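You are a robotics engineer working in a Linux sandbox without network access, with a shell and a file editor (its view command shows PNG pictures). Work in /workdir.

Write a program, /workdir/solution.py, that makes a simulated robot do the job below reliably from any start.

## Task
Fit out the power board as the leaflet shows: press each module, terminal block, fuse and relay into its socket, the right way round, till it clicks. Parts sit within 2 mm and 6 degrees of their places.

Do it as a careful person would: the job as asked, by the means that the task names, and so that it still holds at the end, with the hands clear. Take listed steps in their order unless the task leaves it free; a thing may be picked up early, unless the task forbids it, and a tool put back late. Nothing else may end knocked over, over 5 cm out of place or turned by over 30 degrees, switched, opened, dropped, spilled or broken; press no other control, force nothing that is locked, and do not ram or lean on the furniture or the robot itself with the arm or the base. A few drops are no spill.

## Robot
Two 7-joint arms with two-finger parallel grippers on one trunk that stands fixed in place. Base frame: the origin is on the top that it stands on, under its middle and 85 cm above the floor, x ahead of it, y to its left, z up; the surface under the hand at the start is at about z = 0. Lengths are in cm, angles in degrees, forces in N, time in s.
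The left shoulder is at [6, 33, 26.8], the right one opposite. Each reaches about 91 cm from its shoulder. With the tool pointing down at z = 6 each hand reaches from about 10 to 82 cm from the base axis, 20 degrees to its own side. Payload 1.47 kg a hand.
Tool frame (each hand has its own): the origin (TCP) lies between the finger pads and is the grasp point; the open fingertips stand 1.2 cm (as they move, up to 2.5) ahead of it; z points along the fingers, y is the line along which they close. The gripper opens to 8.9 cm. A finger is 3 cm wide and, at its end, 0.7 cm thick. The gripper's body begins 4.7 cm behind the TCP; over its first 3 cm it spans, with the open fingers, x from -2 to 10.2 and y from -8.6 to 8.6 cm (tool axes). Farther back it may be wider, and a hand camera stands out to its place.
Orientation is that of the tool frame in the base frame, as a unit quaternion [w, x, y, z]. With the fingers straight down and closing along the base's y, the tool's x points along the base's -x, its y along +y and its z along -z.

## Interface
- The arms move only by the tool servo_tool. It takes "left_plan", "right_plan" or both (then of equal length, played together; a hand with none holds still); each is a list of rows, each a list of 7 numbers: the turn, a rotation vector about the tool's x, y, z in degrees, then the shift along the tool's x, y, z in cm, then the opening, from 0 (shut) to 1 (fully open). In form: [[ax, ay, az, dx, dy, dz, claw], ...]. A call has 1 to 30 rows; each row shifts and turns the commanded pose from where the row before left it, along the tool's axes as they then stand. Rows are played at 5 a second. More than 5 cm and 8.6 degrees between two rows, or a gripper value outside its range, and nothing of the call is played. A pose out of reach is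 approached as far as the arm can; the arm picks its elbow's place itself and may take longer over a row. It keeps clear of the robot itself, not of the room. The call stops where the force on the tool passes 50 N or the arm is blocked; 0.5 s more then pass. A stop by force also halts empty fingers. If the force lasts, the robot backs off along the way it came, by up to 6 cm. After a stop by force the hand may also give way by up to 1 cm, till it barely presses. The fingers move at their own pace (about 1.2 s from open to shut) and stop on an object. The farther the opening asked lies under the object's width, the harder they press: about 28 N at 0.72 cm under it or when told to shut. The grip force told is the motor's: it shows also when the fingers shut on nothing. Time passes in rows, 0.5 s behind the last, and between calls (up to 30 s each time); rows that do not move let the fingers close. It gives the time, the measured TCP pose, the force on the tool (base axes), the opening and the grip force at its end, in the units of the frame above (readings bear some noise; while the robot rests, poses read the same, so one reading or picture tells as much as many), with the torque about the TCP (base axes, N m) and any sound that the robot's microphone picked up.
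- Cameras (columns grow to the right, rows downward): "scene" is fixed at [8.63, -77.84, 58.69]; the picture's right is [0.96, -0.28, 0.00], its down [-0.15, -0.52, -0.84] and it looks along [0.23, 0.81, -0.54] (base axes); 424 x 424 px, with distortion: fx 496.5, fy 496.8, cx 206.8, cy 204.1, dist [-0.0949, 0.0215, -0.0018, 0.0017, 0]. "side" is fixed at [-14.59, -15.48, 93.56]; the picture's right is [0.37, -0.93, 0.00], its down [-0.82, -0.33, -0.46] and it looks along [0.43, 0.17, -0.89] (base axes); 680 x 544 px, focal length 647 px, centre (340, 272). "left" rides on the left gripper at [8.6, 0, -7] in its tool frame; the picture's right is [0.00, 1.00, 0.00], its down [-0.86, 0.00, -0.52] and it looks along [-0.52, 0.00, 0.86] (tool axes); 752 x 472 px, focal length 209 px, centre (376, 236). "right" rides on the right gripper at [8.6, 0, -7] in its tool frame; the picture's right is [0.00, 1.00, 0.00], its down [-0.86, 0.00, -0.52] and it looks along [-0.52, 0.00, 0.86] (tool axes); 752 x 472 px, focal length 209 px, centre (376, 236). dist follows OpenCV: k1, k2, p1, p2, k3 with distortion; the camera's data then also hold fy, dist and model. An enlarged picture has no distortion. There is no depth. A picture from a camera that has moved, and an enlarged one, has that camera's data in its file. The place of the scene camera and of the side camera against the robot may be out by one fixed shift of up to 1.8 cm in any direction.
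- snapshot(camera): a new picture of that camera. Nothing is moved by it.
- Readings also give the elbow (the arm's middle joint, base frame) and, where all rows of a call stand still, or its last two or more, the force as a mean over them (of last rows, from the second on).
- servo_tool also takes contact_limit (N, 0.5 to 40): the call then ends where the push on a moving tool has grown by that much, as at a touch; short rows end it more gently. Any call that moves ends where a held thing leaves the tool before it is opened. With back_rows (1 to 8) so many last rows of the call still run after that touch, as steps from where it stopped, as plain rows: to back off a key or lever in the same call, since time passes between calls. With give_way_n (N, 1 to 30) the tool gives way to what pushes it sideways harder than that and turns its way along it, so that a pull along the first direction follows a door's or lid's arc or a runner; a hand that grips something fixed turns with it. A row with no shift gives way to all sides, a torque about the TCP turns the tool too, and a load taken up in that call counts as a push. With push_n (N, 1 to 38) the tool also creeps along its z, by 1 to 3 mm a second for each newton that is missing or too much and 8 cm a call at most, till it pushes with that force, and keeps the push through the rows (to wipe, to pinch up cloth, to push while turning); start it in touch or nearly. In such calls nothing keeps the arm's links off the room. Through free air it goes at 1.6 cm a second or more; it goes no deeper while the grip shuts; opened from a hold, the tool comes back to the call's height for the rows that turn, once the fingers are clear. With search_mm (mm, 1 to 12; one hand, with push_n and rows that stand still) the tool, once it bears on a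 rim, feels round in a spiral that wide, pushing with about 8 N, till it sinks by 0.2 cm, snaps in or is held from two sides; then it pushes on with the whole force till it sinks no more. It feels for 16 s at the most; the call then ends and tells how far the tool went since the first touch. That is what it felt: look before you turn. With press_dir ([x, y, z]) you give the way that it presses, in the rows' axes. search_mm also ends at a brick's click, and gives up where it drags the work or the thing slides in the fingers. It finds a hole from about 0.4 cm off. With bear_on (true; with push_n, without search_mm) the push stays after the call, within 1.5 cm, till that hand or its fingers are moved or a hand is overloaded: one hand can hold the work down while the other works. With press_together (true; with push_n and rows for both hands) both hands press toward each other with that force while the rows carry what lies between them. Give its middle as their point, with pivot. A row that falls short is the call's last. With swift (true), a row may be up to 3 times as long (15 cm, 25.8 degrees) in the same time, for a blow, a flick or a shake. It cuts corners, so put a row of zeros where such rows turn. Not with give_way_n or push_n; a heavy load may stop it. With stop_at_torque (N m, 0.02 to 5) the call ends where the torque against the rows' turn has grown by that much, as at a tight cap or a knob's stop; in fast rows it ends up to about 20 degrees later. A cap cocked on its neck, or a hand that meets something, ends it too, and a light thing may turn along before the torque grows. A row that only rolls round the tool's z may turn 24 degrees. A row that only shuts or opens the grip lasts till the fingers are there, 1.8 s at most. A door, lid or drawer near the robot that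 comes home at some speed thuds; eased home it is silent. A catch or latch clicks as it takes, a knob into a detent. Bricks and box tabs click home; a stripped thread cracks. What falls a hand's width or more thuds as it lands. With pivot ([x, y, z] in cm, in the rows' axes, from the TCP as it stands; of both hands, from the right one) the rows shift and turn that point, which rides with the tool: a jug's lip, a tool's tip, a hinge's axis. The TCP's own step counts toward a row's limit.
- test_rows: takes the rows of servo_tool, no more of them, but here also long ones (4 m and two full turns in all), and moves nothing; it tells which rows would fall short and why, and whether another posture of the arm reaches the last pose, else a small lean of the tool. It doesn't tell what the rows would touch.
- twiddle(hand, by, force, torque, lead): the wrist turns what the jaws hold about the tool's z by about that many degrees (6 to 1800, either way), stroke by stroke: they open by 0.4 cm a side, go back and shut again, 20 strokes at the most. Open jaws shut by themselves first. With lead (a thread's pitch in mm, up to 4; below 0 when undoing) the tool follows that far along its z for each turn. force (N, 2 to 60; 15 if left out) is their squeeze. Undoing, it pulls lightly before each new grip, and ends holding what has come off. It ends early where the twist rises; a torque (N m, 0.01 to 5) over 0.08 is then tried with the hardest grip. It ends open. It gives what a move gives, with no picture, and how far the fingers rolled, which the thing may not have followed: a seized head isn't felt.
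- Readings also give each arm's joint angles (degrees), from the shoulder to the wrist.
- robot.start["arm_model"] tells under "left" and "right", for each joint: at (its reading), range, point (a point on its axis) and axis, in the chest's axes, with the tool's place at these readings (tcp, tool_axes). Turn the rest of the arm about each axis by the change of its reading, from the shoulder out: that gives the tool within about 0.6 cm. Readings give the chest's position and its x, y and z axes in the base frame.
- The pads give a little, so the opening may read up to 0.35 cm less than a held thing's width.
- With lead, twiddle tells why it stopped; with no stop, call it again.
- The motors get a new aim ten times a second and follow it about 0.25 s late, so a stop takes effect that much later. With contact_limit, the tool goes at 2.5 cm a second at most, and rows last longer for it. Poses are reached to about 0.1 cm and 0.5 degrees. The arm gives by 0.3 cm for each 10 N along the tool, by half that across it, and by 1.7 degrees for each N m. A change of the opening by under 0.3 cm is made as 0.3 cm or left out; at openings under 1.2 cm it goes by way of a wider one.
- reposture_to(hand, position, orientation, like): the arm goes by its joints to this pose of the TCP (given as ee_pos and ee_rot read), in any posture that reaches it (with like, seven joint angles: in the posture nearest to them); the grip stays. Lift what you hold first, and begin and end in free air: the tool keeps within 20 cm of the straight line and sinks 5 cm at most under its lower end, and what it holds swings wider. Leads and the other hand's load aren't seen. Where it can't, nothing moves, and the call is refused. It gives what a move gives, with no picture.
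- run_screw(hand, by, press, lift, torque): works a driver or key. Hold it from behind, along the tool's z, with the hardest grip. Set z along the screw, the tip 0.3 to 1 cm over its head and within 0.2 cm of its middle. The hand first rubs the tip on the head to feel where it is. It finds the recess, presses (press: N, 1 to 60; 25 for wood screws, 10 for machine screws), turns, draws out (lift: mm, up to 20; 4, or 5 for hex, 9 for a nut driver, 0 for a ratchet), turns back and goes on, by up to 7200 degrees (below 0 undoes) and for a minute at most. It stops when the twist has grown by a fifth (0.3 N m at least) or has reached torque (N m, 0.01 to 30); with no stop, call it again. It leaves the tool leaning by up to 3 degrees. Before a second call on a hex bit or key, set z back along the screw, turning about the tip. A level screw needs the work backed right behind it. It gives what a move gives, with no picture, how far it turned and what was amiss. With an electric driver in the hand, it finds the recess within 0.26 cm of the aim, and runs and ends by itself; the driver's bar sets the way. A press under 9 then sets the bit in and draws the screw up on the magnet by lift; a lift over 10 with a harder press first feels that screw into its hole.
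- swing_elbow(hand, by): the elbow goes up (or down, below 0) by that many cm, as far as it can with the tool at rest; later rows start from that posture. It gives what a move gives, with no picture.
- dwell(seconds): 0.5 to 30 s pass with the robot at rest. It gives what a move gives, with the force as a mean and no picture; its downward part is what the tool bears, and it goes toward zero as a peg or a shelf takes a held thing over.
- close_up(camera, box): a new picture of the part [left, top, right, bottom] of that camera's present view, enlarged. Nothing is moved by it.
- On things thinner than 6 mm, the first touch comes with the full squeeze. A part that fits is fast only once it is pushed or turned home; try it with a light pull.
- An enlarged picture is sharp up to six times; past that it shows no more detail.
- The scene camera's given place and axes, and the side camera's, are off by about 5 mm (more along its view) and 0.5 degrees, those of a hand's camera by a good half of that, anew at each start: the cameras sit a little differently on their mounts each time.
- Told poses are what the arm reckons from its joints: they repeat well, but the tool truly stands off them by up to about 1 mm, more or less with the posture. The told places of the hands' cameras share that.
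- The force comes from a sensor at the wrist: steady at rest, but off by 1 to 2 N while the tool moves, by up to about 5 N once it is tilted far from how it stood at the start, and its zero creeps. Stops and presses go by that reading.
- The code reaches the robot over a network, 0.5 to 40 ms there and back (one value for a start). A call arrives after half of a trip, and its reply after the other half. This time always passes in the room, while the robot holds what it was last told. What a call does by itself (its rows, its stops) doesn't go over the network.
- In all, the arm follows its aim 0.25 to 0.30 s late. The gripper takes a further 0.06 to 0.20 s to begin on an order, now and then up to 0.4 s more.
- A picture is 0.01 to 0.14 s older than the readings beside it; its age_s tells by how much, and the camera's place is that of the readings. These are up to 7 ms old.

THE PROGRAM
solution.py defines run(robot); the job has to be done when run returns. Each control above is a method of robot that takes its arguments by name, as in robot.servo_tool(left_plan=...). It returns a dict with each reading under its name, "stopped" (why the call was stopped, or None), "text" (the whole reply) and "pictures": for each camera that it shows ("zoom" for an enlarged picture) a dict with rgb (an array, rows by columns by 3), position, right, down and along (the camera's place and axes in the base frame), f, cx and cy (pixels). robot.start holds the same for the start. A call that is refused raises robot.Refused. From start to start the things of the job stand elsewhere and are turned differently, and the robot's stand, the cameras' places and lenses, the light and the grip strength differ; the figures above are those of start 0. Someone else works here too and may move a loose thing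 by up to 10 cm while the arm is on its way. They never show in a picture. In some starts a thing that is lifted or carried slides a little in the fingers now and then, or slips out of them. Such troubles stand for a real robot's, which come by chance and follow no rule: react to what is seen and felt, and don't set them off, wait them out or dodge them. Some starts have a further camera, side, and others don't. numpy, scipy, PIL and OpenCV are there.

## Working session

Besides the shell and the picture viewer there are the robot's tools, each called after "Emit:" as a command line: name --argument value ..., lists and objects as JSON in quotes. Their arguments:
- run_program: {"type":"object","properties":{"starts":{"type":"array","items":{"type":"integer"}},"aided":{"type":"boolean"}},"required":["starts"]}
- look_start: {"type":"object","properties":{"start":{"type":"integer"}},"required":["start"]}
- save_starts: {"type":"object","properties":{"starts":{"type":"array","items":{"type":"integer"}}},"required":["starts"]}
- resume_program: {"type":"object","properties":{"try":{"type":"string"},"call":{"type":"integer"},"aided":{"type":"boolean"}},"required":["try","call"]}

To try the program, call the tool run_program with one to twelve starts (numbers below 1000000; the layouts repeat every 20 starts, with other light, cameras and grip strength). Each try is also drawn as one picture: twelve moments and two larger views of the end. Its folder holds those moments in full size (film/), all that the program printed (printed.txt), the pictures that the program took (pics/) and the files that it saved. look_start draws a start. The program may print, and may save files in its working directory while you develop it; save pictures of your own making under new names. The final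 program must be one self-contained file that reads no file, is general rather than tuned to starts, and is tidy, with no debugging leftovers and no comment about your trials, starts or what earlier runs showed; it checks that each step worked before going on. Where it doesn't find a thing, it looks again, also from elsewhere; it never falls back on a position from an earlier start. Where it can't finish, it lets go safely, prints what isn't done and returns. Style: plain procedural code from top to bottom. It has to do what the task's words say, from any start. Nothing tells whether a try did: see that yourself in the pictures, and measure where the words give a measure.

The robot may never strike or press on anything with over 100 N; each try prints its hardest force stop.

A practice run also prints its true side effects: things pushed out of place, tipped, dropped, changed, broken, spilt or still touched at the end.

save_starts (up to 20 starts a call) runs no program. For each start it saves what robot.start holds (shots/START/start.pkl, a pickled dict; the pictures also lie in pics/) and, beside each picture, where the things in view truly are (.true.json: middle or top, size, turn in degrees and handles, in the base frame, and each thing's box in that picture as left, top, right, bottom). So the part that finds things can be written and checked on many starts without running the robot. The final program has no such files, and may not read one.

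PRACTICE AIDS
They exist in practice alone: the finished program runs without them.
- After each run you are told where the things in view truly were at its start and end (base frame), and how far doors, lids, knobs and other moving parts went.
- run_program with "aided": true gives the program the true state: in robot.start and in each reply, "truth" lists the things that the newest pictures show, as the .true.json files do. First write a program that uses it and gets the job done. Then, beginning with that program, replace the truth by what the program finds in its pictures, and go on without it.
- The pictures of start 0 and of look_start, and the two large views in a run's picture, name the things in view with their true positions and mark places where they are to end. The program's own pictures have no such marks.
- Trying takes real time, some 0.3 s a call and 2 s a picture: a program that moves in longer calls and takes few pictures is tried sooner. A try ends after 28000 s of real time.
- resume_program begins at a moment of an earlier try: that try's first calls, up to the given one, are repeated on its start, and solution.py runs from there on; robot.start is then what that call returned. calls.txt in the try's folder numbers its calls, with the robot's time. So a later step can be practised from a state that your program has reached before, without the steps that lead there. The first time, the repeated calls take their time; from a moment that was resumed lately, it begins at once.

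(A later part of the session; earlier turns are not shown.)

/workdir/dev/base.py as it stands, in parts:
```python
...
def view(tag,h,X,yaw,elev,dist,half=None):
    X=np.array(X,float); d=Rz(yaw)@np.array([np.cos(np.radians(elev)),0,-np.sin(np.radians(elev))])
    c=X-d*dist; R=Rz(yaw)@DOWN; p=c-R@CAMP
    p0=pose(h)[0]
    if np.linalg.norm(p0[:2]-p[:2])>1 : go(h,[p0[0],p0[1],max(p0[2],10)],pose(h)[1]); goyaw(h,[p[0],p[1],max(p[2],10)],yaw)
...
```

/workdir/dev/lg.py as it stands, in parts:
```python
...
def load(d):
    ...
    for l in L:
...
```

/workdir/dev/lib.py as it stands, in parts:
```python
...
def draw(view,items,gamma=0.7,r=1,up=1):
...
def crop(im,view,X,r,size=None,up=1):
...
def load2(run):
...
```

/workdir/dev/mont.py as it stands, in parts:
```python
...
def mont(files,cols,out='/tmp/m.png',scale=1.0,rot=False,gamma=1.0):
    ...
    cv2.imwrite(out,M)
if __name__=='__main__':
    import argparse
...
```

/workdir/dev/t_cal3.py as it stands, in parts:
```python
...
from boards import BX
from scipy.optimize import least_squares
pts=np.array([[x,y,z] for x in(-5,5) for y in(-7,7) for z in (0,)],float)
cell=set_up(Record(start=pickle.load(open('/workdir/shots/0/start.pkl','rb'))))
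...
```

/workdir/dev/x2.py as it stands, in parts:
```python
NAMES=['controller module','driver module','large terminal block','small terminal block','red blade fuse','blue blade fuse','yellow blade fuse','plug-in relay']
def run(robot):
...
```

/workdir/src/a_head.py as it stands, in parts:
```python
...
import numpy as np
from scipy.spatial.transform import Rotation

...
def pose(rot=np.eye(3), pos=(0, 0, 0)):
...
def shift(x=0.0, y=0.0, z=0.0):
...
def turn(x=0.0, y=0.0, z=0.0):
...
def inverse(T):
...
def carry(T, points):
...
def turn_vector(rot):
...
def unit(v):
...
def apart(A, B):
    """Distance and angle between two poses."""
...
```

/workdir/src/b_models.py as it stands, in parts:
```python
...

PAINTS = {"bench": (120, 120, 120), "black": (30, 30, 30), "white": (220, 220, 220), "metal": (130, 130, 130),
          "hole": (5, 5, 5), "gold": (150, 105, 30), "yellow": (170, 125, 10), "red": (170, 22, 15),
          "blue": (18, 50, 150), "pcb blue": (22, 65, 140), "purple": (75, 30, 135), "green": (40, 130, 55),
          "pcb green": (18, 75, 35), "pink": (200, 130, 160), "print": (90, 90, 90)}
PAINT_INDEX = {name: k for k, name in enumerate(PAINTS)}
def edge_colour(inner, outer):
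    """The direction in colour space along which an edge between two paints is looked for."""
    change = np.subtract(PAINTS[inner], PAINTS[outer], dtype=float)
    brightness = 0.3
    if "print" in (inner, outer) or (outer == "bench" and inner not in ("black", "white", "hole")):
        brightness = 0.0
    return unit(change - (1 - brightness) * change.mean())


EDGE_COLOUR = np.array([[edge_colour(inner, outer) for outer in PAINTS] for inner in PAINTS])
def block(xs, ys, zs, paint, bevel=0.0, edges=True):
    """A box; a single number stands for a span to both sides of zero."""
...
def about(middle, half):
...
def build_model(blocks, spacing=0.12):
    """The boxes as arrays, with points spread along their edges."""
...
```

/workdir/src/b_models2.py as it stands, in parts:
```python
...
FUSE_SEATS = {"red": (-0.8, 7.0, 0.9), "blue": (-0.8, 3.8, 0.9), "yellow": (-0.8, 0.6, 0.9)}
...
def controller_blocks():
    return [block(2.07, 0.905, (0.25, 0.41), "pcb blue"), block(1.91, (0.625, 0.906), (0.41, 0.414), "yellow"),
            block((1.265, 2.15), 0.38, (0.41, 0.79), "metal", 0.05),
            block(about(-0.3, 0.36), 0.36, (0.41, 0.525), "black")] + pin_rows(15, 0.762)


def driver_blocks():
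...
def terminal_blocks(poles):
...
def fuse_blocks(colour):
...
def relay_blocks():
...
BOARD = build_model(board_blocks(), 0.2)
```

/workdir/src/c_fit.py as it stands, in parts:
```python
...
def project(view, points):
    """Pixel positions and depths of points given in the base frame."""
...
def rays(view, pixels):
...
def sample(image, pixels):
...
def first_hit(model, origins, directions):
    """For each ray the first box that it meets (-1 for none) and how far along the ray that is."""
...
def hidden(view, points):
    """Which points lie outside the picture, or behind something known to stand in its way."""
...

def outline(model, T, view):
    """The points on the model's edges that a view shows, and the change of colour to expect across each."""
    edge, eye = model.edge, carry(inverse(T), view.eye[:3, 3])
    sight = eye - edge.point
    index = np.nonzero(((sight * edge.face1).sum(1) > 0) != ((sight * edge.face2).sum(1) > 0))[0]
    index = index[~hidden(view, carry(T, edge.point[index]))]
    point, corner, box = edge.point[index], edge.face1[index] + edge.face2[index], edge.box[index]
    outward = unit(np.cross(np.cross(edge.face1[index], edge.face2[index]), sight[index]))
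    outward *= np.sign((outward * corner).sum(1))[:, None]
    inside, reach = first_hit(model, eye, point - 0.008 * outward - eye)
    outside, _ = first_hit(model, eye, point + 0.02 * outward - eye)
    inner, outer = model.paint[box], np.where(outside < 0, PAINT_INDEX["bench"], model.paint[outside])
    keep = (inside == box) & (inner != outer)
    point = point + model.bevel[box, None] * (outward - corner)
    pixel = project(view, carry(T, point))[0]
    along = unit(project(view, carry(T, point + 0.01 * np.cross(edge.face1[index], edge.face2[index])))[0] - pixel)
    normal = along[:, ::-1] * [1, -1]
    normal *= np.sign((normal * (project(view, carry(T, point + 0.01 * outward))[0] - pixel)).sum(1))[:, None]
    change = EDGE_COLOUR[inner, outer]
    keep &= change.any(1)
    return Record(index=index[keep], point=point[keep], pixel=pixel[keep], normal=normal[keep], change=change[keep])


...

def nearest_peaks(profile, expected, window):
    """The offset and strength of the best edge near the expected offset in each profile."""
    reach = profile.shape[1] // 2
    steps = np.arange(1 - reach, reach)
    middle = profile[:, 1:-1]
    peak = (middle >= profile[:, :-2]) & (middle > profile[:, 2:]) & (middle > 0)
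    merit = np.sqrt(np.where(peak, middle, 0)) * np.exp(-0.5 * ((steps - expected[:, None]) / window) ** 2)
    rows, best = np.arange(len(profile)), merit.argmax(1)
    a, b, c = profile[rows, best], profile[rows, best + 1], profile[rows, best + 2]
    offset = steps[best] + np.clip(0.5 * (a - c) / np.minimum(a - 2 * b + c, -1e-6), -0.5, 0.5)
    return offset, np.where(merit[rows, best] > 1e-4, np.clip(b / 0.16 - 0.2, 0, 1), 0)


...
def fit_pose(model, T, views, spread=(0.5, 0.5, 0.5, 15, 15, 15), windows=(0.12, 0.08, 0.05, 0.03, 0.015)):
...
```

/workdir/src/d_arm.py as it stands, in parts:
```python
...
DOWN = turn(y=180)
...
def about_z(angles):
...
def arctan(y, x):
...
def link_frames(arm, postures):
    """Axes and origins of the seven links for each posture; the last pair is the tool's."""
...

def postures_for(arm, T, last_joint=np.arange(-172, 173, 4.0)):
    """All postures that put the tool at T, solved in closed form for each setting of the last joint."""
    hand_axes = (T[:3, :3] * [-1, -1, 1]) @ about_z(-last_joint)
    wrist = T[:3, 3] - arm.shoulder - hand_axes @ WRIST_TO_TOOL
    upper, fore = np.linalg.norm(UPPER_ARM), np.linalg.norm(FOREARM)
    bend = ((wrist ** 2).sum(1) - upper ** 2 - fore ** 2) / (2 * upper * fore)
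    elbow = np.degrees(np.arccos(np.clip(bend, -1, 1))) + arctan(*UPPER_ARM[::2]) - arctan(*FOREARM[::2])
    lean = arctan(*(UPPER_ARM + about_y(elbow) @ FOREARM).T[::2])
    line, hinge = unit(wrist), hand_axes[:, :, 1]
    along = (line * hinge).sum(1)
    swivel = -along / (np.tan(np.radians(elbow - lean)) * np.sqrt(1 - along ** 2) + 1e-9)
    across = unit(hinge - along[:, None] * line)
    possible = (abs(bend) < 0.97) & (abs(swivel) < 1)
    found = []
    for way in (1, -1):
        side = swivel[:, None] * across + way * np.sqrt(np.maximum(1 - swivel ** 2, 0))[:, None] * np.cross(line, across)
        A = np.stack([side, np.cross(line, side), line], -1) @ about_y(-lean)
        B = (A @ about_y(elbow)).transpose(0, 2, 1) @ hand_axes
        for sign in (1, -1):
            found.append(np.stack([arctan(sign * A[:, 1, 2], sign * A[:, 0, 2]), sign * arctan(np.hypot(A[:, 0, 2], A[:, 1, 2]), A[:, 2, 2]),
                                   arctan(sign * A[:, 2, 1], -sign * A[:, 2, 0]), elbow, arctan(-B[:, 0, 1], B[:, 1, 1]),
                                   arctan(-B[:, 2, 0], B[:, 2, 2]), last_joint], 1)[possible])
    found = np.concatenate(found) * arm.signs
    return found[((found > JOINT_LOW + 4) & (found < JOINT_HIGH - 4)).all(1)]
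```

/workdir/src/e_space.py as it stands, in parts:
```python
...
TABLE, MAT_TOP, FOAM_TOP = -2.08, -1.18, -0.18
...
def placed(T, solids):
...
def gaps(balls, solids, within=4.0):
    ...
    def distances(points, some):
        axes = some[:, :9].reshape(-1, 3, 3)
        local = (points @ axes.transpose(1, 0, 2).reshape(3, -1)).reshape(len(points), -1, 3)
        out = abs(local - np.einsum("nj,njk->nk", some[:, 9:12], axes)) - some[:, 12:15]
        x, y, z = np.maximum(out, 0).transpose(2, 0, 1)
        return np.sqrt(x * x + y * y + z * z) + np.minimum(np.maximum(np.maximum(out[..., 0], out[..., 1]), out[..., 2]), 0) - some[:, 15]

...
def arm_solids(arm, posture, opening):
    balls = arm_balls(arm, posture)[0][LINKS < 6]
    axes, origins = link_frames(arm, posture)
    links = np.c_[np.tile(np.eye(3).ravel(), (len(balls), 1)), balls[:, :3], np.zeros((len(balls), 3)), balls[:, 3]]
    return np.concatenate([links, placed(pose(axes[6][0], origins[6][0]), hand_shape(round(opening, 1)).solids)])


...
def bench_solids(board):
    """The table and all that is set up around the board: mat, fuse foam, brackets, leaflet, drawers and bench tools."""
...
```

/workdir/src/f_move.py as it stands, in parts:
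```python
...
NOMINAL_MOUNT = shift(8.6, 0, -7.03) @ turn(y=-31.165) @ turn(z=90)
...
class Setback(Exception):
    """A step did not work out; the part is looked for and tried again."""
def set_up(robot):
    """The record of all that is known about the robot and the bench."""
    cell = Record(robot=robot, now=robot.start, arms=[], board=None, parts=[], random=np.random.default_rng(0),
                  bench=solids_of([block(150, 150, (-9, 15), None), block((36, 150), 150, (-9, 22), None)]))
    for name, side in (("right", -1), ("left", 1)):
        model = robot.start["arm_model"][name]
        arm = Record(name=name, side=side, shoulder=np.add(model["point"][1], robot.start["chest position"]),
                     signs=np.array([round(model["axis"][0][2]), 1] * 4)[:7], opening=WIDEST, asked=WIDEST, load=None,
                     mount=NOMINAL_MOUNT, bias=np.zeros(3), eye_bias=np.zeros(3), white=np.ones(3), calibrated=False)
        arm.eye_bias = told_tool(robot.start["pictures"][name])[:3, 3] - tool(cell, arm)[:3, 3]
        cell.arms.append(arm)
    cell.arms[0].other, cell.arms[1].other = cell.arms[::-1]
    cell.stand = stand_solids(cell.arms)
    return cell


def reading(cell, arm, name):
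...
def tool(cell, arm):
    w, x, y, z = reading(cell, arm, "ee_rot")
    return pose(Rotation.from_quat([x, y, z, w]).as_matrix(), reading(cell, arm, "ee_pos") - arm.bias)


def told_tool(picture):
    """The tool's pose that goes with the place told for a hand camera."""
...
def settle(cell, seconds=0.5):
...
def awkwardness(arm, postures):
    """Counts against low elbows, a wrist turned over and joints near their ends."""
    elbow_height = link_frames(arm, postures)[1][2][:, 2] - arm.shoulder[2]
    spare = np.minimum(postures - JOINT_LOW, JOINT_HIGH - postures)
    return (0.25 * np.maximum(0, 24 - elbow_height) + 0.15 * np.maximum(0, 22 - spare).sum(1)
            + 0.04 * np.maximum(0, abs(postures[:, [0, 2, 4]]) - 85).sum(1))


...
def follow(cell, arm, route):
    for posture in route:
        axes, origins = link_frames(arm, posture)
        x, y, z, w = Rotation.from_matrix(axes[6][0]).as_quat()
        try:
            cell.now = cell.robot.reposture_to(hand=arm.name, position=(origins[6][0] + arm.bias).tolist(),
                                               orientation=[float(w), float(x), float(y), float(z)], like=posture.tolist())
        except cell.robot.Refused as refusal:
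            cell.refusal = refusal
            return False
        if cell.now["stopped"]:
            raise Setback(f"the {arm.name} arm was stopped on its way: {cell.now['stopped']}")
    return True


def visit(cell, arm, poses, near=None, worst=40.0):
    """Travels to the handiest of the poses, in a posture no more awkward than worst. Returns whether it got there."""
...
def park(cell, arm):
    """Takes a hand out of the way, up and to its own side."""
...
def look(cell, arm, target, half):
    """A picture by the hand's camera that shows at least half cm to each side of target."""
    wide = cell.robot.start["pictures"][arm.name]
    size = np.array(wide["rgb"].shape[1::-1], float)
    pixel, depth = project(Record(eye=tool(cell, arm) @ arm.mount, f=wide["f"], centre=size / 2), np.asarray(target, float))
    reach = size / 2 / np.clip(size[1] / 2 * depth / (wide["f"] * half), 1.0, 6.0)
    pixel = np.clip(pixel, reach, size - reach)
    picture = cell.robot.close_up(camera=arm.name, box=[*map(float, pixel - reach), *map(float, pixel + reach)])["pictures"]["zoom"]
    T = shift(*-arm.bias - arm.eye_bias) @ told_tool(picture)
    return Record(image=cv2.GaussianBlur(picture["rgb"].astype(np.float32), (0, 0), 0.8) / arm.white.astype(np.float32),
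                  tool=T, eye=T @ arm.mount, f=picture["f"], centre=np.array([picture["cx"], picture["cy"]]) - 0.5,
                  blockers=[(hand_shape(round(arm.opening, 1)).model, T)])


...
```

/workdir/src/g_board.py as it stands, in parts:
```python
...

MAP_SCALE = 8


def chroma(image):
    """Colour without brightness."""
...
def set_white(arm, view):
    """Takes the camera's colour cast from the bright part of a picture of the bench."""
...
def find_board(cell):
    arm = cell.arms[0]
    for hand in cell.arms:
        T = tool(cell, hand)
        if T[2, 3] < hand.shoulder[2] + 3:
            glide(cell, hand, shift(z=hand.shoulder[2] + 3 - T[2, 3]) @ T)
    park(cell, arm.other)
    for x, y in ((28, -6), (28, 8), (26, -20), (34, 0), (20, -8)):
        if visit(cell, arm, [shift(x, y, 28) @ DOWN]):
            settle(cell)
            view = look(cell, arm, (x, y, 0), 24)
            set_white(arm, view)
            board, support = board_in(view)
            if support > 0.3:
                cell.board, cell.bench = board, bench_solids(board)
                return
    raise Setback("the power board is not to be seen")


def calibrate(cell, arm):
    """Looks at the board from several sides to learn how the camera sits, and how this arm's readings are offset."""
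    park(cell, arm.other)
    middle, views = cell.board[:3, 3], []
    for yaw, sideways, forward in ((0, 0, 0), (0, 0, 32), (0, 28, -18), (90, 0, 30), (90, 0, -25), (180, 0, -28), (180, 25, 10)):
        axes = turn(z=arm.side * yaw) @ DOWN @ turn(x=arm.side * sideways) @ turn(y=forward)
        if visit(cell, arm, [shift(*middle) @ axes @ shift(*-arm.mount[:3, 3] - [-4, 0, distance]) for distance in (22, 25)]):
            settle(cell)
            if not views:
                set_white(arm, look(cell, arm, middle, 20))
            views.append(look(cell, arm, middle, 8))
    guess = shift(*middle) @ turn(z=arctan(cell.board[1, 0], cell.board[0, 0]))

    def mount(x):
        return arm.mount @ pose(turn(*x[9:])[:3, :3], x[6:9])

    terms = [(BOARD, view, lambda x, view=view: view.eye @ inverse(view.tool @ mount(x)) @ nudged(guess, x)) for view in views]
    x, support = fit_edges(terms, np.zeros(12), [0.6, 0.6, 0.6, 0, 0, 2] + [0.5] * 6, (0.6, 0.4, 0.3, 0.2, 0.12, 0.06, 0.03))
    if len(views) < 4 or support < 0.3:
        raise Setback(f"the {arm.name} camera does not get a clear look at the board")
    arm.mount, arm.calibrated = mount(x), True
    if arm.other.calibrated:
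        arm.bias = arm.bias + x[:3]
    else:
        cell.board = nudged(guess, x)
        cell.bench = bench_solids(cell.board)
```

View /tmp/m2.png

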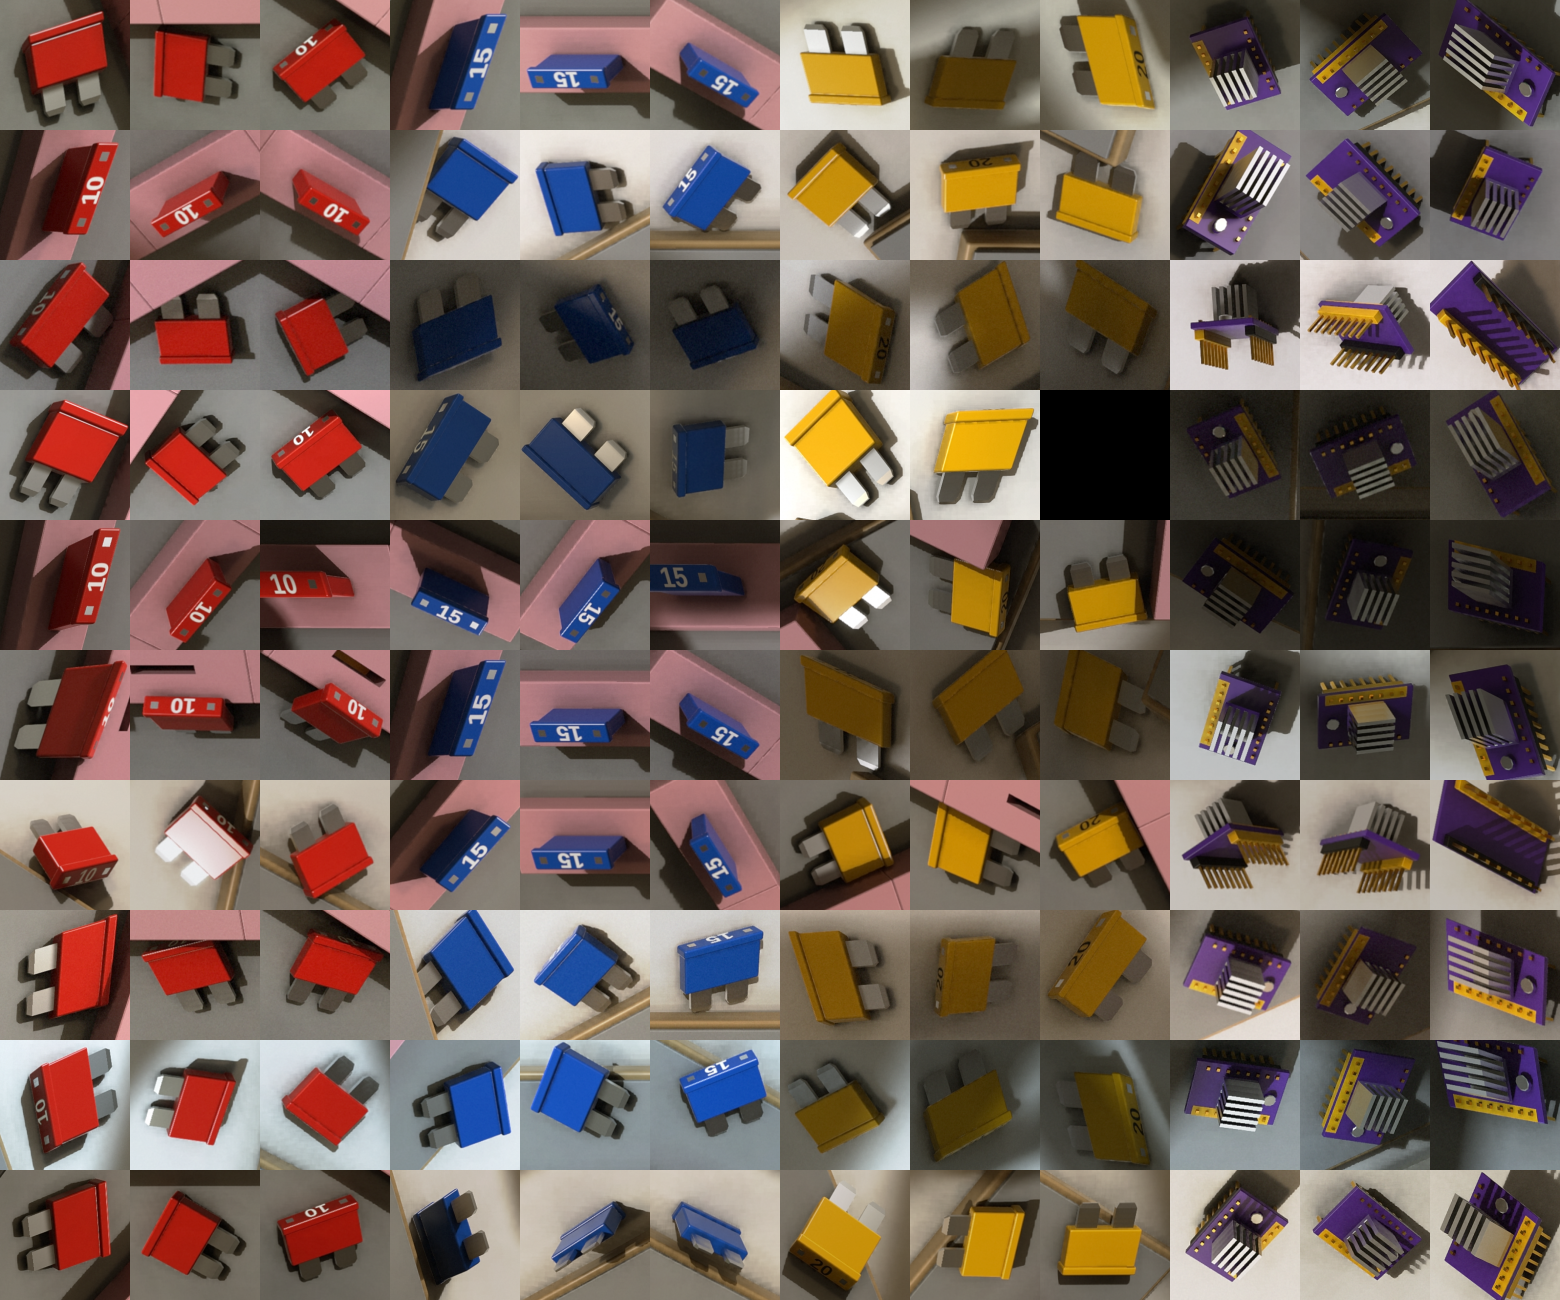

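```bash
cd /workdir && python3 - <<'E'
import re
s=open('src/c_fit.py').read()
a=s.index('def outline('); b=s.index('def nearest_peaks')
s=s[:a]+'''def silhouette(model, eye):
    """The points on the model's edges where, seen from eye, one paint borders on another."""
    edge = model.edge
    sight = eye - edge.point
    index = np.nonzero(((sight * edge.face1).sum(1) > 0) != ((sight * edge.face2).sum(1) > 0))[0]
    point, corner, box = edge.point[index], edge.face1[index] + edge.face2[index], edge.box[index]
    along = np.cross(edge.face1[index], edge.face2[index])
    outward = unit(np.cross(along, sight[index]))
    outward *= np.sign((outward * corner).sum(1))[:, None]
    inside, _ = first_hit(model, eye, point - 0.008 * outward - eye)
    outside, _ = first_hit(model, eye, point + 0.02 * outward - eye)
    inner, outer = model.paint[box], np.where(outside < 0, PAINT_INDEX["bench"], model.paint[outside])
    keep = (inside == box) & EDGE_COLOUR[inner, outer].any(1)
    point = point + model.bevel[box, None] * (outward - corner)
    return point[keep], along[keep], outward[keep], inner[keep], outer[keep]


def outline(model, T, view):
    """The model's edge points in a view, and the change of colour to expect across each."""
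    found = silhouette(model, carry(inverse(T), view.eye[:3, 3]))
    shown = ~hidden(view, carry(T, found[0]))
    point, along, outward, inner, outer = (values[shown] for values in found)
    pixel = project(view, carry(T, point))[0]
    normal = unit(project(view, carry(T, point + 0.01 * along))[0] - pixel)[:, ::-1] * [1, -1]
    normal *= np.sign((normal * (project(view, carry(T, point + 0.01 * outward))[0] - pixel)).sum(1))[:, None]
    either_way = (inner == PAINT_INDEX["metal"]) & (outer == PAINT_INDEX["bench"])
    return Record(point=point, pixel=pixel, normal=normal, change=EDGE_COLOUR[inner, outer], either_way=either_way)


def edge_profiles(view, line, reach):
    """How strongly the picture shows the expected change at each whole step across the edge points."""
    steps = np.arange(-reach - 1, reach + 2)
    across = line.pixel[:, None] + steps[None, :, None] * line.normal[:, None]
    along = (line.normal[:, ::-1] * [1, -1])[:, None] * 1.5
    colours = sum(sample(view.image, across + k * along) for k in (-1, 0, 1)) / 3
    level = colours.mean(2)
    level = 0.5 * level.mean(1, keepdims=True) + 0.25 * (level[:, :-2] + level[:, 2:]) + 12
    profile = ((colours[:, :-2] - colours[:, 2:]) * line.change[:, None]).sum(2) / level
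    return np.where(line.either_way[:, None], 0.7 * abs(profile), profile)


'''+s[b:]
open('src/c_fit.py','w').write(s)
s=open('src/b_models.py').read()
s=s.replace('inner not in ("black", "white", "hole"))','inner not in ("black", "white", "hole", "metal"))')
s=s.replace('''(130, 130, 130),''','''(150, 150, 150),''')
open('src/b_models.py','w').write(s)

s=open('src/d_arm.py').read()
s=s.replace('''def postures_for(''','''def tool_at(arm, posture):
    axes, origins = link_frames(arm, posture)
    return pose(axes[6][0], origins[6][0])


def true_tool(arm, told, joints, zero):
    """Where the tool stands if each joint is off its reading by zero."""
    return tool_at(arm, joints + zero) @ inverse(tool_at(arm, joints)) @ told


def postures_for(''')
open('src/d_arm.py','w').write(s)

s=open('src/e_space.py').read()
s=s.replace('''    axes, origins = link_frames(arm, posture)
    links = np.c_''','''    links = np.c_''').replace("placed(pose(axes[6][0], origins[6][0]), hand_shape","placed(tool_at(arm, posture), hand_shape")
open('src/e_space.py','w').write(s)

s=open('src/f_move.py').read()
s=s.replace("bias=np.zeros(3), eye_bias=np.zeros(3), white=np.ones(3), calibrated=False)","zero=np.zeros(7), white=np.ones(3))")
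s=s.replace('''    return pose(Rotation.from_quat([x, y, z, w]).as_matrix(), reading(cell, arm, "ee_pos") - arm.bias)''','''    told = pose(Rotation.from_quat([x, y, z, w]).as_matrix(), reading(cell, arm, "ee_pos"))
    return true_tool(arm, told, reading(cell, arm, "joint angles"), arm.zero)''')
s=s.replace('''        axes, origins = link_frames(arm, posture)
        x, y, z, w = Rotation.from_matrix(axes[6][0]).as_quat()
''','''        T = tool_at(arm, posture - arm.zero)
        x, y, z, w = Rotation.from_matrix(T[:3, :3]).as_quat()
''').replace("position=(origins[6][0] + arm.bias).tolist()","position=T[:3, 3].tolist()")
s=s.replace('''    T = shift(*-arm.bias - arm.eye_bias) @ told_tool(picture)
''','''    joints = reading(cell, arm, "joint angles")
    T = true_tool(arm, shift(*-arm.eye_bias) @ told_tool(picture), joints, arm.zero)
''').replace("tool=T, eye=T @ arm.mount,","tool=T, joints=joints, eye=T @ arm.mount,")
open('src/f_move.py','w').write(s)
E
cd dev; cat > t_fk.py <<'E'
from lib import *
import pickle
cell=set_up(Record(start=pickle.load(open('/workdir/shots/0/start.pkl','rb'))))
for k in (21,22,25):
  V=load2(f'009_start{k}')
  for arm in cell.arms:
    D=np.array([np.r_[v.tool[:3,3]+v.bias-tool_at(arm,v.joints)[:3,3],turn_vector(v.tool[:3,:3]@tool_at(arm,v.joints)[:3,:3].T)] for v in V if v.hand==arm.name])
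    print(k,arm.name,D.mean(0),D.std(0))
E
python3 t_fk.py; grep -h -B1 -A1 "ok False" /workdir/runs/009*/printed.txt | cut -c1-420 | head -30
```

```text
21 right [-0.016  0.001 -0.023 -0.041  0.046 -0.024] [0.036 0.035 0.024 0.038 0.053 0.052]
21 left [-0.019  0.006 -0.008 -0.052  0.026 -0.043] [0.043 0.032 0.02  0.048 0.051 0.054]
22 right [-0.003 -0.036  0.005 -0.047  0.068  0.04 ] [0.033 0.026 0.022 0.044 0.048 0.035]
22 left [-0.002 -0.022 -0.004 -0.039  0.088  0.057] [0.025 0.034 0.029 0.055 0.04  0.06 ]
25 right [-0.027  0.019 -0.005  0.018 -0.065  0.007] [0.036 0.028 0.03  0.03  0.053 0.048]
25 left [ 0.006 -0.003 -0.042  0.011 -0.079  0.   ] [0.036 0.034 0.025 0.039 0.058 0.06 ]
   route left ok True legs 2 took 6.9 want 6.1 at t 149.8 
   route left ok False legs 1 took 0.0 want 1.7 at t 157.7 ('it found no way there; nothing moved', [array([  5.9, -18.7,   2.5, 158.8,   1.5,  40.1, 127. ]), array([  3.74, -62.88,  40.12, 176.81,  39.13,  65.34, 156.  ])])
   route left ok True legs 2 took 5.7 want 5.6 at t 157.7 
--
   route left ok True legs 3 took 4.8 want 5.1 at t 129.9 
   route left ok False legs 1 took 0.0 want 1.8 at t 147.6 ('it found no way there; nothing moved', [array([ -38.9,  -39.9,   93.1,  130.8, -131.8,  -58. ,   54.5]), array([ -85.05,  -37.18,   58.68,  158.61, -137.61,  -52.41,   28.  ])])
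yellow blade fuse views 2
--
   route left ok True legs 3 took 5.5 want 5.1 at t 133.4 
   route left ok False legs 2 took 2.0 want 4.1 at t 155.8 ('it found no way there; nothing moved', [array([ -74.8,  -24.9,   74.3,  145.3, -143.5,  -50.7, -148.2]), array([ -65.25,  -28.63,   64.92,  151.84, -130.03,  -46.41,  -88.49]), array([ -75.02,  -40.46,   50.99,  162.52, -140.8 ,  -52.91,  -28.  ])])
   route left ok False legs 1 took 0.0 want 2.6 at t 157.8 ('it found no way there; nothing moved', [array([ -62.8,  -26.9,   63.5,  151.9, -131.8,  -44.8,  -86.3]), array([ -72.16,  -36.64,   38.46,  165.2 , -150.53,  -48.98,   -0.  ])])
--
   route left ok True legs 2 took 4.5 want 4.5 at t 125.1 
   route left ok False legs 1 took 0.0 want 3.0 at t 145.0 ('it found no way there; nothing moved', [array([ -50. ,  -40.3,   91.1,  131. , -133.6,  -57.5,   42.3]), array([ -79.33,  -40.66,   56.89,  161.37, -139.65,  -57.12,  152.  ])])
   route left ok False legs 1 took 0.0 want 2.5 at t 150.3 ('it found no way there; nothing moved', [array([ -84.1,  -34.8,   76.4,  147.6, -134.9,  -51.5, -132.3]), array([ -45.75,  -42.36,   61.3 ,  152.82, -136.61,  -59.37,  -48.  ])])
--
left t 95.3 [27.92 -3.07  2.15] bias [-0.12  0.05 -0.03] mount [-0.3   0.14 -0.02] [-0.21 -0.05  0.2 ]
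   route left ok False legs 3 took 4.0 want 5.5 at t 149.7 ('it found no way there; nothing moved', [array([  35.1,  -22.9,  -36.1,  161.8,    3.1,   45.7, -120.1]), array([  36.92,  -47.08,    6.42,  163.85,  -46.66,   12.09, -103.83]), array([  16.65,  -51.59,   36.75,  154.13, -106.32,  -37.81,  -89.73]), array([  16.16,  -39.28,   53.51,  160.3 , -140.41,  -53.  ,  -84.  ])])
```

```bash
cd /workdir && python3 - <<'E'
s=open('src/g_board.py').read()
a=s.index('def calibrate(')
s=s[:a]+'''def board_sightings(cell, arm):
    """Views of the board from several sides and in unlike postures, each with the board's pose as it shows there."""
    park(cell, arm.other)
    middle, sightings = cell.board[:3, 3], []
    for yaw, sideways, forward, swing in ((0, 0, 0, 0), (0, 0, 32, 0), (0, 28, -18, -40), (90, 0, 30, 40), (90, 0, -25, 0),
                                          (180, 0, -28, 40), (180, 25, 10, -60)):
        axes = turn(z=arm.side * yaw) @ DOWN @ turn(x=arm.side * sideways) @ turn(y=forward)
        poses = [shift(*middle) @ axes @ shift(*-arm.mount[:3, 3] - [-4, 0, distance]) for distance in (22, 25)]
        if visit(cell, arm, poses, reading(cell, arm, "joint angles") + swing * np.array([1, 0, -1, 0, 0, 0, 0]), worst=8):
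            settle(cell)
            if not sightings:
                set_white(arm, look(cell, arm, middle, 20))
            view = look(cell, arm, middle, 8)
            board, support = fit_pose(BOARD, cell.board, [view], (1, 1, 1, 2, 2, 2), (0.8, 0.6, 0.5, 0.4, 0.3, 0.2, 0.12, 0.06, 0.03))
            if support > 0.42:
                sightings.append((view, board))
    if len(sightings) < 3:
        raise Setback(f"the {arm.name} camera does not get a clear look at the board")
    return sightings


def calibrate(cell):
    """Learns where the board is, how each camera sits on its hand and how far each joint is off its reading."""
    sightings = [board_sightings(cell, arm) for arm in cell.arms]
    level = shift(*cell.board[:3, 3]) @ turn(z=arctan(cell.board[1, 0], cell.board[0, 0]))
    corners = np.array(list(itertools.product((-5, 5), (-7, 7), (0,))))

    def unpack(x):
        board = shift(*x[:3]) @ level @ turn(z=x[3])
        return board, [(NOMINAL_MOUNT @ shift(*y[:3]) @ turn(*y[3:6]), y[6:]) for y in x[4:].reshape(2, 13)]

    def misses(x):
        board, settings = unpack(x)
        found = [x / ([2, 2, 2, 4] + ([0.4] * 6 + [0.15] * 7) * 2)]
        for arm, (mount, zero), seen in zip(cell.arms, settings, sightings):
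            for view, shown in seen:
                lens = Record(eye=true_tool(arm, view.tool, view.joints, zero) @ mount, f=view.f, centre=view.centre)
                pixels, depth = project(lens, carry(board, corners))
                found.append(((pixels - project(view, carry(shown, corners))[0]) * depth[:, None] / view.f / 0.025).ravel())
        return np.concatenate(found)

    cell.board, settings = unpack(least_squares(misses, np.zeros(30), loss="soft_l1", f_scale=2.0).x)
    cell.bench = bench_solids(cell.board)
    for arm, (mount, zero) in zip(cell.arms, settings):
        arm.mount, arm.zero = mount, zero
'''
s=s.replace('MAP_SCALE = 8\n\n\n','').replace('support > 0.3:','support > 0.42:')
open('src/g_board.py','w').write(s)
s=open('src/a_head.py').read()
s=s.replace('from scipy.spatial','from scipy.optimize import least_squares\nfrom scipy.spatial')
open('src/a_head.py','w').write(s)
s=open('src/f_move.py').read()
s=s.replace('''"""Counts against low elbows, a wrist turned over and joints near their ends."""''','''"""Counts against an elbow that is low or folded, a wrist turned over and joints near their ends."""''')
s=s.replace('''            + 0.04 * np.maximum(0, abs(postures[:, [0, 2, 4]]) - 85).sum(1))''','''            + 0.04 * np.maximum(0, abs(postures[:, [0, 2, 4]]) - 85).sum(1)
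            + np.maximum(0, postures[:, 3] - 138) * np.where(postures[:, 5] < 20, 0.5, 0.2))''')
open('src/f_move.py','w').write(s)
E
cat > src/h_search.py <<'E'


# ---------------------------------------------------------------- working out a part's pose from pictures

MAP_SCALE, MAP_HALF, BINS = 24, 4.5, 12
MAP_SIZE = int(2 * MAP_HALF * MAP_SCALE)
ANY_TURN = Rotation.random(6000, random_state=1).as_matrix()
SQUARE_TURNS = Rotation.create_group("O").as_matrix()
SIGHTS = unit(np.random.default_rng(1).normal(size=(1, 3)))
SIGHTS = np.array([[np.cos(2.39996 * k) * np.sqrt(1 - z * z), np.sin(2.39996 * k) * np.sqrt(1 - z * z), z]
                   for k, z in enumerate(np.linspace(-0.997, 0.997, 300))])


def describe(name, blocks, paint, turns=(180,)):
    """All that is known beforehand about one kind of part."""
    model = build_model(blocks)
    low, high = model.low.min(0), model.high.max(0)
    corners = np.array([[(b.low, b.high)[side][axis] for axis, side in enumerate(sides)]
                        for b in blocks for sides in itertools.product((0, 1), repeat=3)])
    middle = (low + high) / 2
    return Record(name=name, blocks=blocks, model=model, paint=paint, middle=middle, corners=corners[ConvexHull(corners).vertices],
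                  radius=np.linalg.norm(corners - middle, axis=1).max(), body=(model.low[0] + model.high[0]) / 2, templates=None)


def paint_evidence(image):
    """For each pixel and paint, from -1 to 1, how much the pixel's colour speaks for that paint rather than for the bench."""
    tint, level = chroma(image), image.mean(-1)
    strength = np.linalg.norm(tint, axis=-1)
    shade = np.log((level + 6) / (np.percentile(level, 70) + 6))
    plain = np.clip(2 - strength / 0.25, -1, 0)
    layers = []
    for name, colour in PAINTS.items():
        wanted = chroma(np.array(colour, float))
        if name in ("black", "hole"):
            layers.append(np.clip(-0.7 - 1.1 * shade, -0.7, 0.7) + plain)
        elif name == "white":
            layers.append(np.clip(0.8 + 1.2 * shade, -1, 0.5) + plain)
        elif np.linalg.norm(wanted) < 0.1:
            layers.append(plain)
        else:
            along = tint @ unit(wanted)
            astray = np.sqrt(np.maximum(strength ** 2 - along ** 2, 0))
            layers.append(np.clip((along - 1.3 * astray) / np.linalg.norm(wanted) * 5 - 1.3, -1, 1))
    return np.array(layers, np.float32)


def edge_evidence(image):
    """For each pixel and direction, from 0 to 1, how clearly an edge runs that way."""
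    logged = np.log(image + 8)
    dx, dy = (cv2.Sobel(logged, cv2.CV_32F, k, 1 - k, scale=1 / 8) for k in (1, 0))
    angles = np.arange(BINS, dtype=np.float32) * np.pi / BINS
    slopes = np.array([abs(dy * np.cos(a) - dx * np.sin(a)).max(-1) for a in angles])
    steepest = slopes.max(0) + 1e-6
    return steepest ** 2 / (steepest ** 2 + max(0.03, 3 * np.median(steepest)) ** 2) * (slopes / steepest) ** 10


def evidence_about(view, target):
    """A view turned to face target, with its evidence for edges and paints in three degrees of sharpness."""
    origin = view.eye[:3, 3]
    distance, ahead = np.linalg.norm(target - origin), unit(target - origin)
    right = unit(np.cross(view.eye[:3, 1], ahead))
    lens = Record(eye=pose(np.array([right, np.cross(ahead, right), ahead]).T, origin), f=MAP_SCALE * distance,
                  centre=np.full(2, MAP_SIZE / 2), view=view)
    steps = np.arange(2 * MAP_SIZE) / 2 - 0.25
    points = origin + distance * rays(lens, np.stack(np.meshgrid(steps, steps), -1))
    lens.image = cv2.resize(sample(view.image, project(view, points)[0]), (MAP_SIZE, MAP_SIZE), interpolation=cv2.INTER_AREA)
    edges, paints = edge_evidence(lens.image), paint_evidence(lens.image)
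    lens.maps = []
    for slack in (5, 2, 0.8):
        disc = cv2.getStructuringElement(cv2.MORPH_ELLIPSE, (2 * int(slack) + 1,) * 2)
        spread = np.array([cv2.GaussianBlur(cv2.dilate(layer, disc), (0, 0), 0.7 * slack) for layer in edges])
        blurred = np.array([cv2.GaussianBlur(layer, (0, 0), 0.6 * slack) for layer in paints])
        maps = np.concatenate([spread - 0.25 - 0.5 * spread.mean(0), blurred])
        maps[:, [0, -1]] = maps[:, :, [0, -1]] = -0.3
        lens.maps.append(maps.astype(np.float32))
    return lens


def template(kind, eye, count=None):
    """Points on a part as seen from eye: place, way along the edge (none inside a face), paint and weight."""
    point, along, _, inner, _ = silhouette(kind.model, eye)
    ahead = unit(kind.middle - eye)
    length = 0.12 * np.linalg.norm(np.cross(along, ahead), axis=1) * np.where(inner == PAINT_INDEX["gold"], 0.3, 1)
    right = unit(np.cross(ahead, [0.3, 0.5, 0.8]))
    steps = np.linspace(-kind.radius, kind.radius, 26 if count else 60)
    sight = kind.middle - eye + (steps[:, None, None] * right + steps[:, None] * np.cross(ahead, right)).reshape(-1, 3)
    box, reach = first_hit(kind.model, eye, sight)
    met = box >= 0
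    area = np.full(met.sum(), (steps[1] - steps[0]) ** 2 * 2.5 / kind.radius)
    rows = [np.c_[point, along, inner, length], np.c_[eye + sight[met] * reach[met, None], 0 * sight[met], kind.model.paint[box[met]], area]]
    if count:
        for k, some in enumerate(rows):
            total = some[:, 7].cumsum()
            rows[k] = some[np.searchsorted(total, (np.arange(count) + 0.5) / count * total[-1])]
            rows[k][:, 7] = total[-1] / count
    return np.concatenate(rows).astype(np.float32)


def match(lens, sharpness, rows, turns, origins):
    """What each template row adds to the score, for many poses at once."""
    axes = (turns.transpose(0, 2, 1) @ lens.eye[:3, :3]).astype(np.float32)
    q = rows[..., :3] @ axes + ((origins - lens.eye[:3, 3]) @ lens.eye[:3, :3]).astype(np.float32)[:, None]
    way = rows[..., 3:6] @ axes
    column, row = (np.clip(np.float32(lens.f) * q[..., k] / q[..., 2] + (MAP_SIZE / 2 + 0.5), 0, MAP_SIZE - 1).astype(np.int32) for k in (0, 1))
    direction = (np.arctan2(way[..., 1], way[..., 0]) * (BINS / np.pi) + (BINS + 0.5)).astype(np.int32) % BINS
    layer = np.where(rows[..., 3:6].any(-1), direction, BINS + rows[..., 6].astype(np.int32))
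    return lens.maps[sharpness].ravel()[(layer * MAP_SIZE + row) * MAP_SIZE + column] * rows[..., 7]


def rough_scores(kind, lenses, sharpness, turns, middles):
    if kind.templates is None:
        kind.templates = np.array([template(kind, kind.middle + 22 * sight, 40) for sight in SIGHTS])
    scores = np.zeros(len(turns))
    for first in range(0, len(turns), 1000):
        some = slice(first, first + 1000)
        for lens in lenses:
            sight = np.einsum("nj,njk->nk", lens.eye[:3, 3] - middles[some], turns[some])
            rows = kind.templates[(sight @ SIGHTS.T).argmax(1)]
            scores[some] += match(lens, sharpness, rows, turns[some], middles[some] - turns[some] @ kind.middle).sum(1)
    return scores


def exact_score(kind, lens, T):
    """How well a view bears out a pose, and the weight of what it should show of the part."""
    rows = template(kind, carry(inverse(T), lens.eye[:3, 3]))
    rows = rows[~hidden(lens.view, carry(T, rows[:, :3]))]
    return match(lens, 2, rows[None], T[None, :3, :3], T[None, :3, 3]).sum(), rows[:, 7].sum()


def ground(cell, points):
    """The height of whatever a loose part would lie on at these points."""
    above = carry(inverse(cell.board), points * [1, 1, 0] + [0, 0, 20])
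    return 20 - first_hit(GROUND, above, np.broadcast_to([0, 0, -1.0], above.shape))[1]


def climb(cell, kind, lenses, turns, middles):
    """Improves many guesses side by side, dropping the poorer ones as the evidence gets sharper."""
    for sharpness, keep, angle, step in ((0, 400, 10, 0.2), (0, 250, 8, 0.15), (0, 150, 6, 0.12), (1, 100, 5, 0.09), (1, 60, 4, 0.07),
                                         (1, 40, 3, 0.05), (1, 40, 2, 0.03)):
        best = np.argsort(-rough_scores(kind, lenses, sharpness, turns, middles))[:keep]
        shake = cell.random.normal(size=(len(best), 16, 6)) * (np.arange(16) > 0)[:, None] * cell.random.uniform(0.3, 1.3, (len(best), 16, 1))
        turns = Rotation.from_rotvec(shake[..., :3].reshape(-1, 3) * angle, degrees=True).as_matrix() @ turns[best].repeat(16, 0)
        middles = middles[best].repeat(16, 0) + shake[..., 3:].reshape(-1, 3) * step
        scores = rough_scores(kind, lenses, sharpness, turns, middles).reshape(-1, 16)
        best = (scores.argmax(1) + 16 * np.arange(len(scores)))[np.argsort(-scores.max(1))]
        turns, middles = turns[best], middles[best]
    return [pose(rot, middle - rot @ kind.middle) for rot, middle in zip(turns, middles)]


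def alike(kind, A, B):
    distance, angle = apart(A @ shift(*kind.middle), B @ shift(*kind.middle))
    return distance < 0.4 and (angle < 20 or "fuse" in kind.name and apart(A @ turn(z=180), B)[1] < 20)


def pose_in(cell, kind, views, target, radius):
    """The likeliest pose of a part that lies within radius of target, its score, and its lead over other poses."""
    lenses = [evidence_about(view, target) for view in views]
    count = int(8000 + 8000 * radius ** 2)
    lying = np.concatenate([[np.eye(3)] * 12, SQUARE_TURNS, ANY_TURN[cell.random.integers(len(ANY_TURN), size=14)]])
    pick = cell.random.integers(len(lying), size=count)
    turns = about_z(cell.random.uniform(0, 360, count)) @ np.where(pick[:, None, None] < 36, lying[pick], ANY_TURN[np.arange(count) % len(ANY_TURN)])
    middles = target + cell.random.uniform(-radius, radius, (count, 3))
    middles[:, 2] = ground(cell, middles) - (turns[:, 2] @ (kind.corners - kind.middle).T).min(1)
    guesses = distinct(kind, climb(cell, kind, lenses, turns, middles), 3)
    twins = [T @ shift(*kind.body) @ pose(rot) @ shift(*-kind.body) for T in guesses[:1] for rot in SQUARE_TURNS]
    rivals = np.array(twins + guesses)
    guesses = distinct(kind, climb(cell, kind, lenses, rivals[:, :3, :3], rivals[:, :3, :3] @ kind.middle + rivals[:, :3, 3]), 5)
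    fits = [fit_pose(kind.model, T, views, (0.2, 0.2, 0.2, 6, 6, 6))[0] for T in guesses]
    scores = [np.sum([exact_score(kind, lens, T) for lens in lenses], axis=0) for T in fits]
    best = int(np.argmax([score for score, _ in scores]))
    rival = max([score for (score, _), T in zip(scores, fits) if not alike(kind, T, fits[best])], default=0)
    return Record(pose=fits[best], merit=scores[best][0] / max(scores[best][1], 1), lead=scores[best][0] - rival, lenses=lenses)


def distinct(kind, poses, count):
    kept = []
    for T in poses:
        if len(kept) < count and not any(alike(kind, T, other) for other in kept):
            kept.append(T)
    return kept


GROUND = build_model([block(150, 150, (-9, TABLE), "bench", edges=False), block(9.1, 25, (-9, MAT_TOP), "bench", edges=False),
                      block(about(-4.8, 0.3), about(17.8, 6.3), (-9, FOAM_TOP - 0.65), "bench", edges=False),
                      block(5.9, 9.2, (-9, 0), "bench")], 3)
COVER = build_model([block(9.0, 24.9, (-9, MAT_TOP - 0.15), "bench"), block(about(-4.8, 0.75), about(17.8, 6.25), (-9, FOAM_TOP - 0.05), "bench")], 9)
CONTROLLER = describe("controller module", controller_blocks(), "pcb blue")
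DRIVER = describe("driver module", driver_blocks(), "purple")
TERMINALS = {poles: describe(f"{size} terminal block", terminal_blocks(poles), "green") for poles, size in ((4, "large"), (2, "small"))}
FUSES = {colour: describe(f"{colour} blade fuse", fuse_blocks(colour), colour) for colour in FUSE_SEATS}
RELAY = describe("plug-in relay", relay_blocks(), "black")
KINDS = [CONTROLLER, DRIVER, *TERMINALS.values(), *FUSES.values(), RELAY]
E
sed -i 's/^from scipy.spatial.transform/from scipy.spatial import ConvexHull\nfrom scipy.spatial.transform/' src/a_head.py
cd dev; cat > t_pose.py <<'E'
from lib import *
from mont import mont
import sys,time,pickle
from multiprocessing import Pool
KN={k.name:k for k in KINDS}
def cases(run):
    V=load2(run); G={}
    for v in V:
        if '[' in v.tag: G.setdefault(v.tag,[]).append(v)
    B=V[-1].board
    for tag,vs in G.items():
        name=tag[:tag.index('[')]; X=vs[0].target
        T=[t for v in vs for t in (v.truth or []) if t['name']==name and np.linalg.norm(np.array(t['centre'])-X)<11]
        T=sorted(T,key=lambda t:np.linalg.norm(np.array(t['centre'])-X))
        for v in vs: v.blockers.append((COVER,B))
        yield KN[name],vs,X,(T[0] if T else None),B
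def job(a):
    run,names,nv,rad=a; out=[]
    for kind,vs,X,t,B in cases(run):
        if not any(kind.name.startswith(n) for n in names): continue
        cell=Record(board=B,random=np.random.default_rng(0)); t0=time.time()
        r=pose_in(cell,kind,vs[:nv],X+[*cell.random.uniform(-.6*rad,.6*rad,2),0],rad)
        P=r.pose; c=carry(P,kind.middle); tilt=np.degrees(np.arccos(P[2,2]))
        sup=[fit_pose(kind.model,P,[v],(.05,.05,.05,1e-3,1e-3,1e-3),(.05,.03,.015))[1] for v in vs]
        bad=np.linalg.norm(c-X)>.25 or (t and abs(tilt-t.get('tilt',0))>10)
        out.append((f"{run[-2:]} {kind.name[:9]:9} d {np.linalg.norm(c-X):.2f} tilt {tilt:3.0f}/{t and t.get('tilt')} merit {r.merit:.2f} lead {r.lead:4.1f} sup {np.round(sup,2)} {time.time()-t0:.1f}s"+(' BAD' if bad else ''),[crop(draw(v,[(kind.model,P)]),v,X,kind.radius*1.3,130) for v in vs],bad,r.lead,r.merit))
    return out
if __name__=='__main__':
    nv=int(sys.argv[1]); rad=float(sys.argv[2]); names=sys.argv[3].split(',') if len(sys.argv)>3 else ['']
    import glob,os
    runs=[os.path.basename(p) for p in sorted(glob.glob('/workdir/runs/'+(sys.argv[4] if len(sys.argv)>4 else '009*')))]
    R=sum(Pool(2).map(job,[(r,names,nv,rad) for r in runs]),[])
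    R.sort(key=lambda r:(not r[2],r[3]))
    for r in R[:16]: print(r[0])
    print(len(R),'cases',sum(bool(r[2]) for r in R),'bad; merit',np.percentile([r[4] for r in R],[0,10,50,100]))
    mont([i for r in R[:16] for i in (r[1]+[r[1][0]*0])[:3]],12)
E
export OMP_NUM_THREADS=1 OPENBLAS_NUM_THREADS=1; time python3 t_pose.py 3 0.6
```

```text
29 small ter d 0.66 tilt  13/180 merit 0.28 lead  0.2 sup [0.28 0.16] 0.5s BAD
29 driver mo d 0.37 tilt  15/0 merit 0.12 lead  2.8 sup [0.32 0.51 0.19] 0.8s BAD
29 red blade d 0.28 tilt  85/87 merit 0.40 lead  3.7 sup [0.81 0.4  0.71] 0.7s BAD
25 plug-in r d 0.42 tilt   1/0 merit 0.30 lead  4.6 sup [0.68 0.63 0.14] 0.9s BAD
29 blue blad d 0.29 tilt  87/87 merit 0.44 lead  4.7 sup [0.78 0.79 0.85] 0.7s BAD
25 blue blad d 0.34 tilt   1/0 merit 0.38 lead  5.3 sup [0.68 0.87 0.51] 0.8s BAD
27 driver mo d 0.29 tilt 126/127 merit 0.25 lead  5.7 sup [0.78 0.51 0.51] 1.0s BAD
29 yellow bl d 0.36 tilt  87/87 merit 0.51 lead  5.8 sup [0.83 0.73 0.85] 0.7s BAD
29 large ter d 0.44 tilt  90/90 merit 0.30 lead  6.2 sup [0.43 0.23 0.73] 0.8s BAD
25 yellow bl d 0.37 tilt  89/87 merit 0.47 lead  7.3 sup [0.78 0.74 0.77] 0.8s BAD
29 plug-in r d 0.37 tilt   0/0 merit 0.37 lead  9.5 sup [0.39 0.96 0.93] 0.9s BAD
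25 plug-in r d 0.30 tilt   1/0 merit 0.31 lead 12.8 sup [0.77 0.71 0.41] 0.9s BAD
29 plug-in r d 0.39 tilt   0/0 merit 0.42 lead 14.0 sup [0.77 0.85 0.8 ] 0.9s BAD
29 controlle d 0.39 tilt   6/0 merit 0.17 lead 15.6 sup [0.51 0.24 0.45] 0.9s BAD
23 small ter d 0.09 tilt 179/180 merit 0.60 lead  0.9 sup [0.77 0.57 0.6 ] 0.9s
27 small ter d 0.13 tilt   2/0 merit 0.31 lead  1.4 sup [0.22 0.63 0.33] 0.8s
90 cases 14 bad; merit [0.077 0.288 0.419 0.604]
real	0m54.098s
user	1m30.137s
sys	0m0.994s
```

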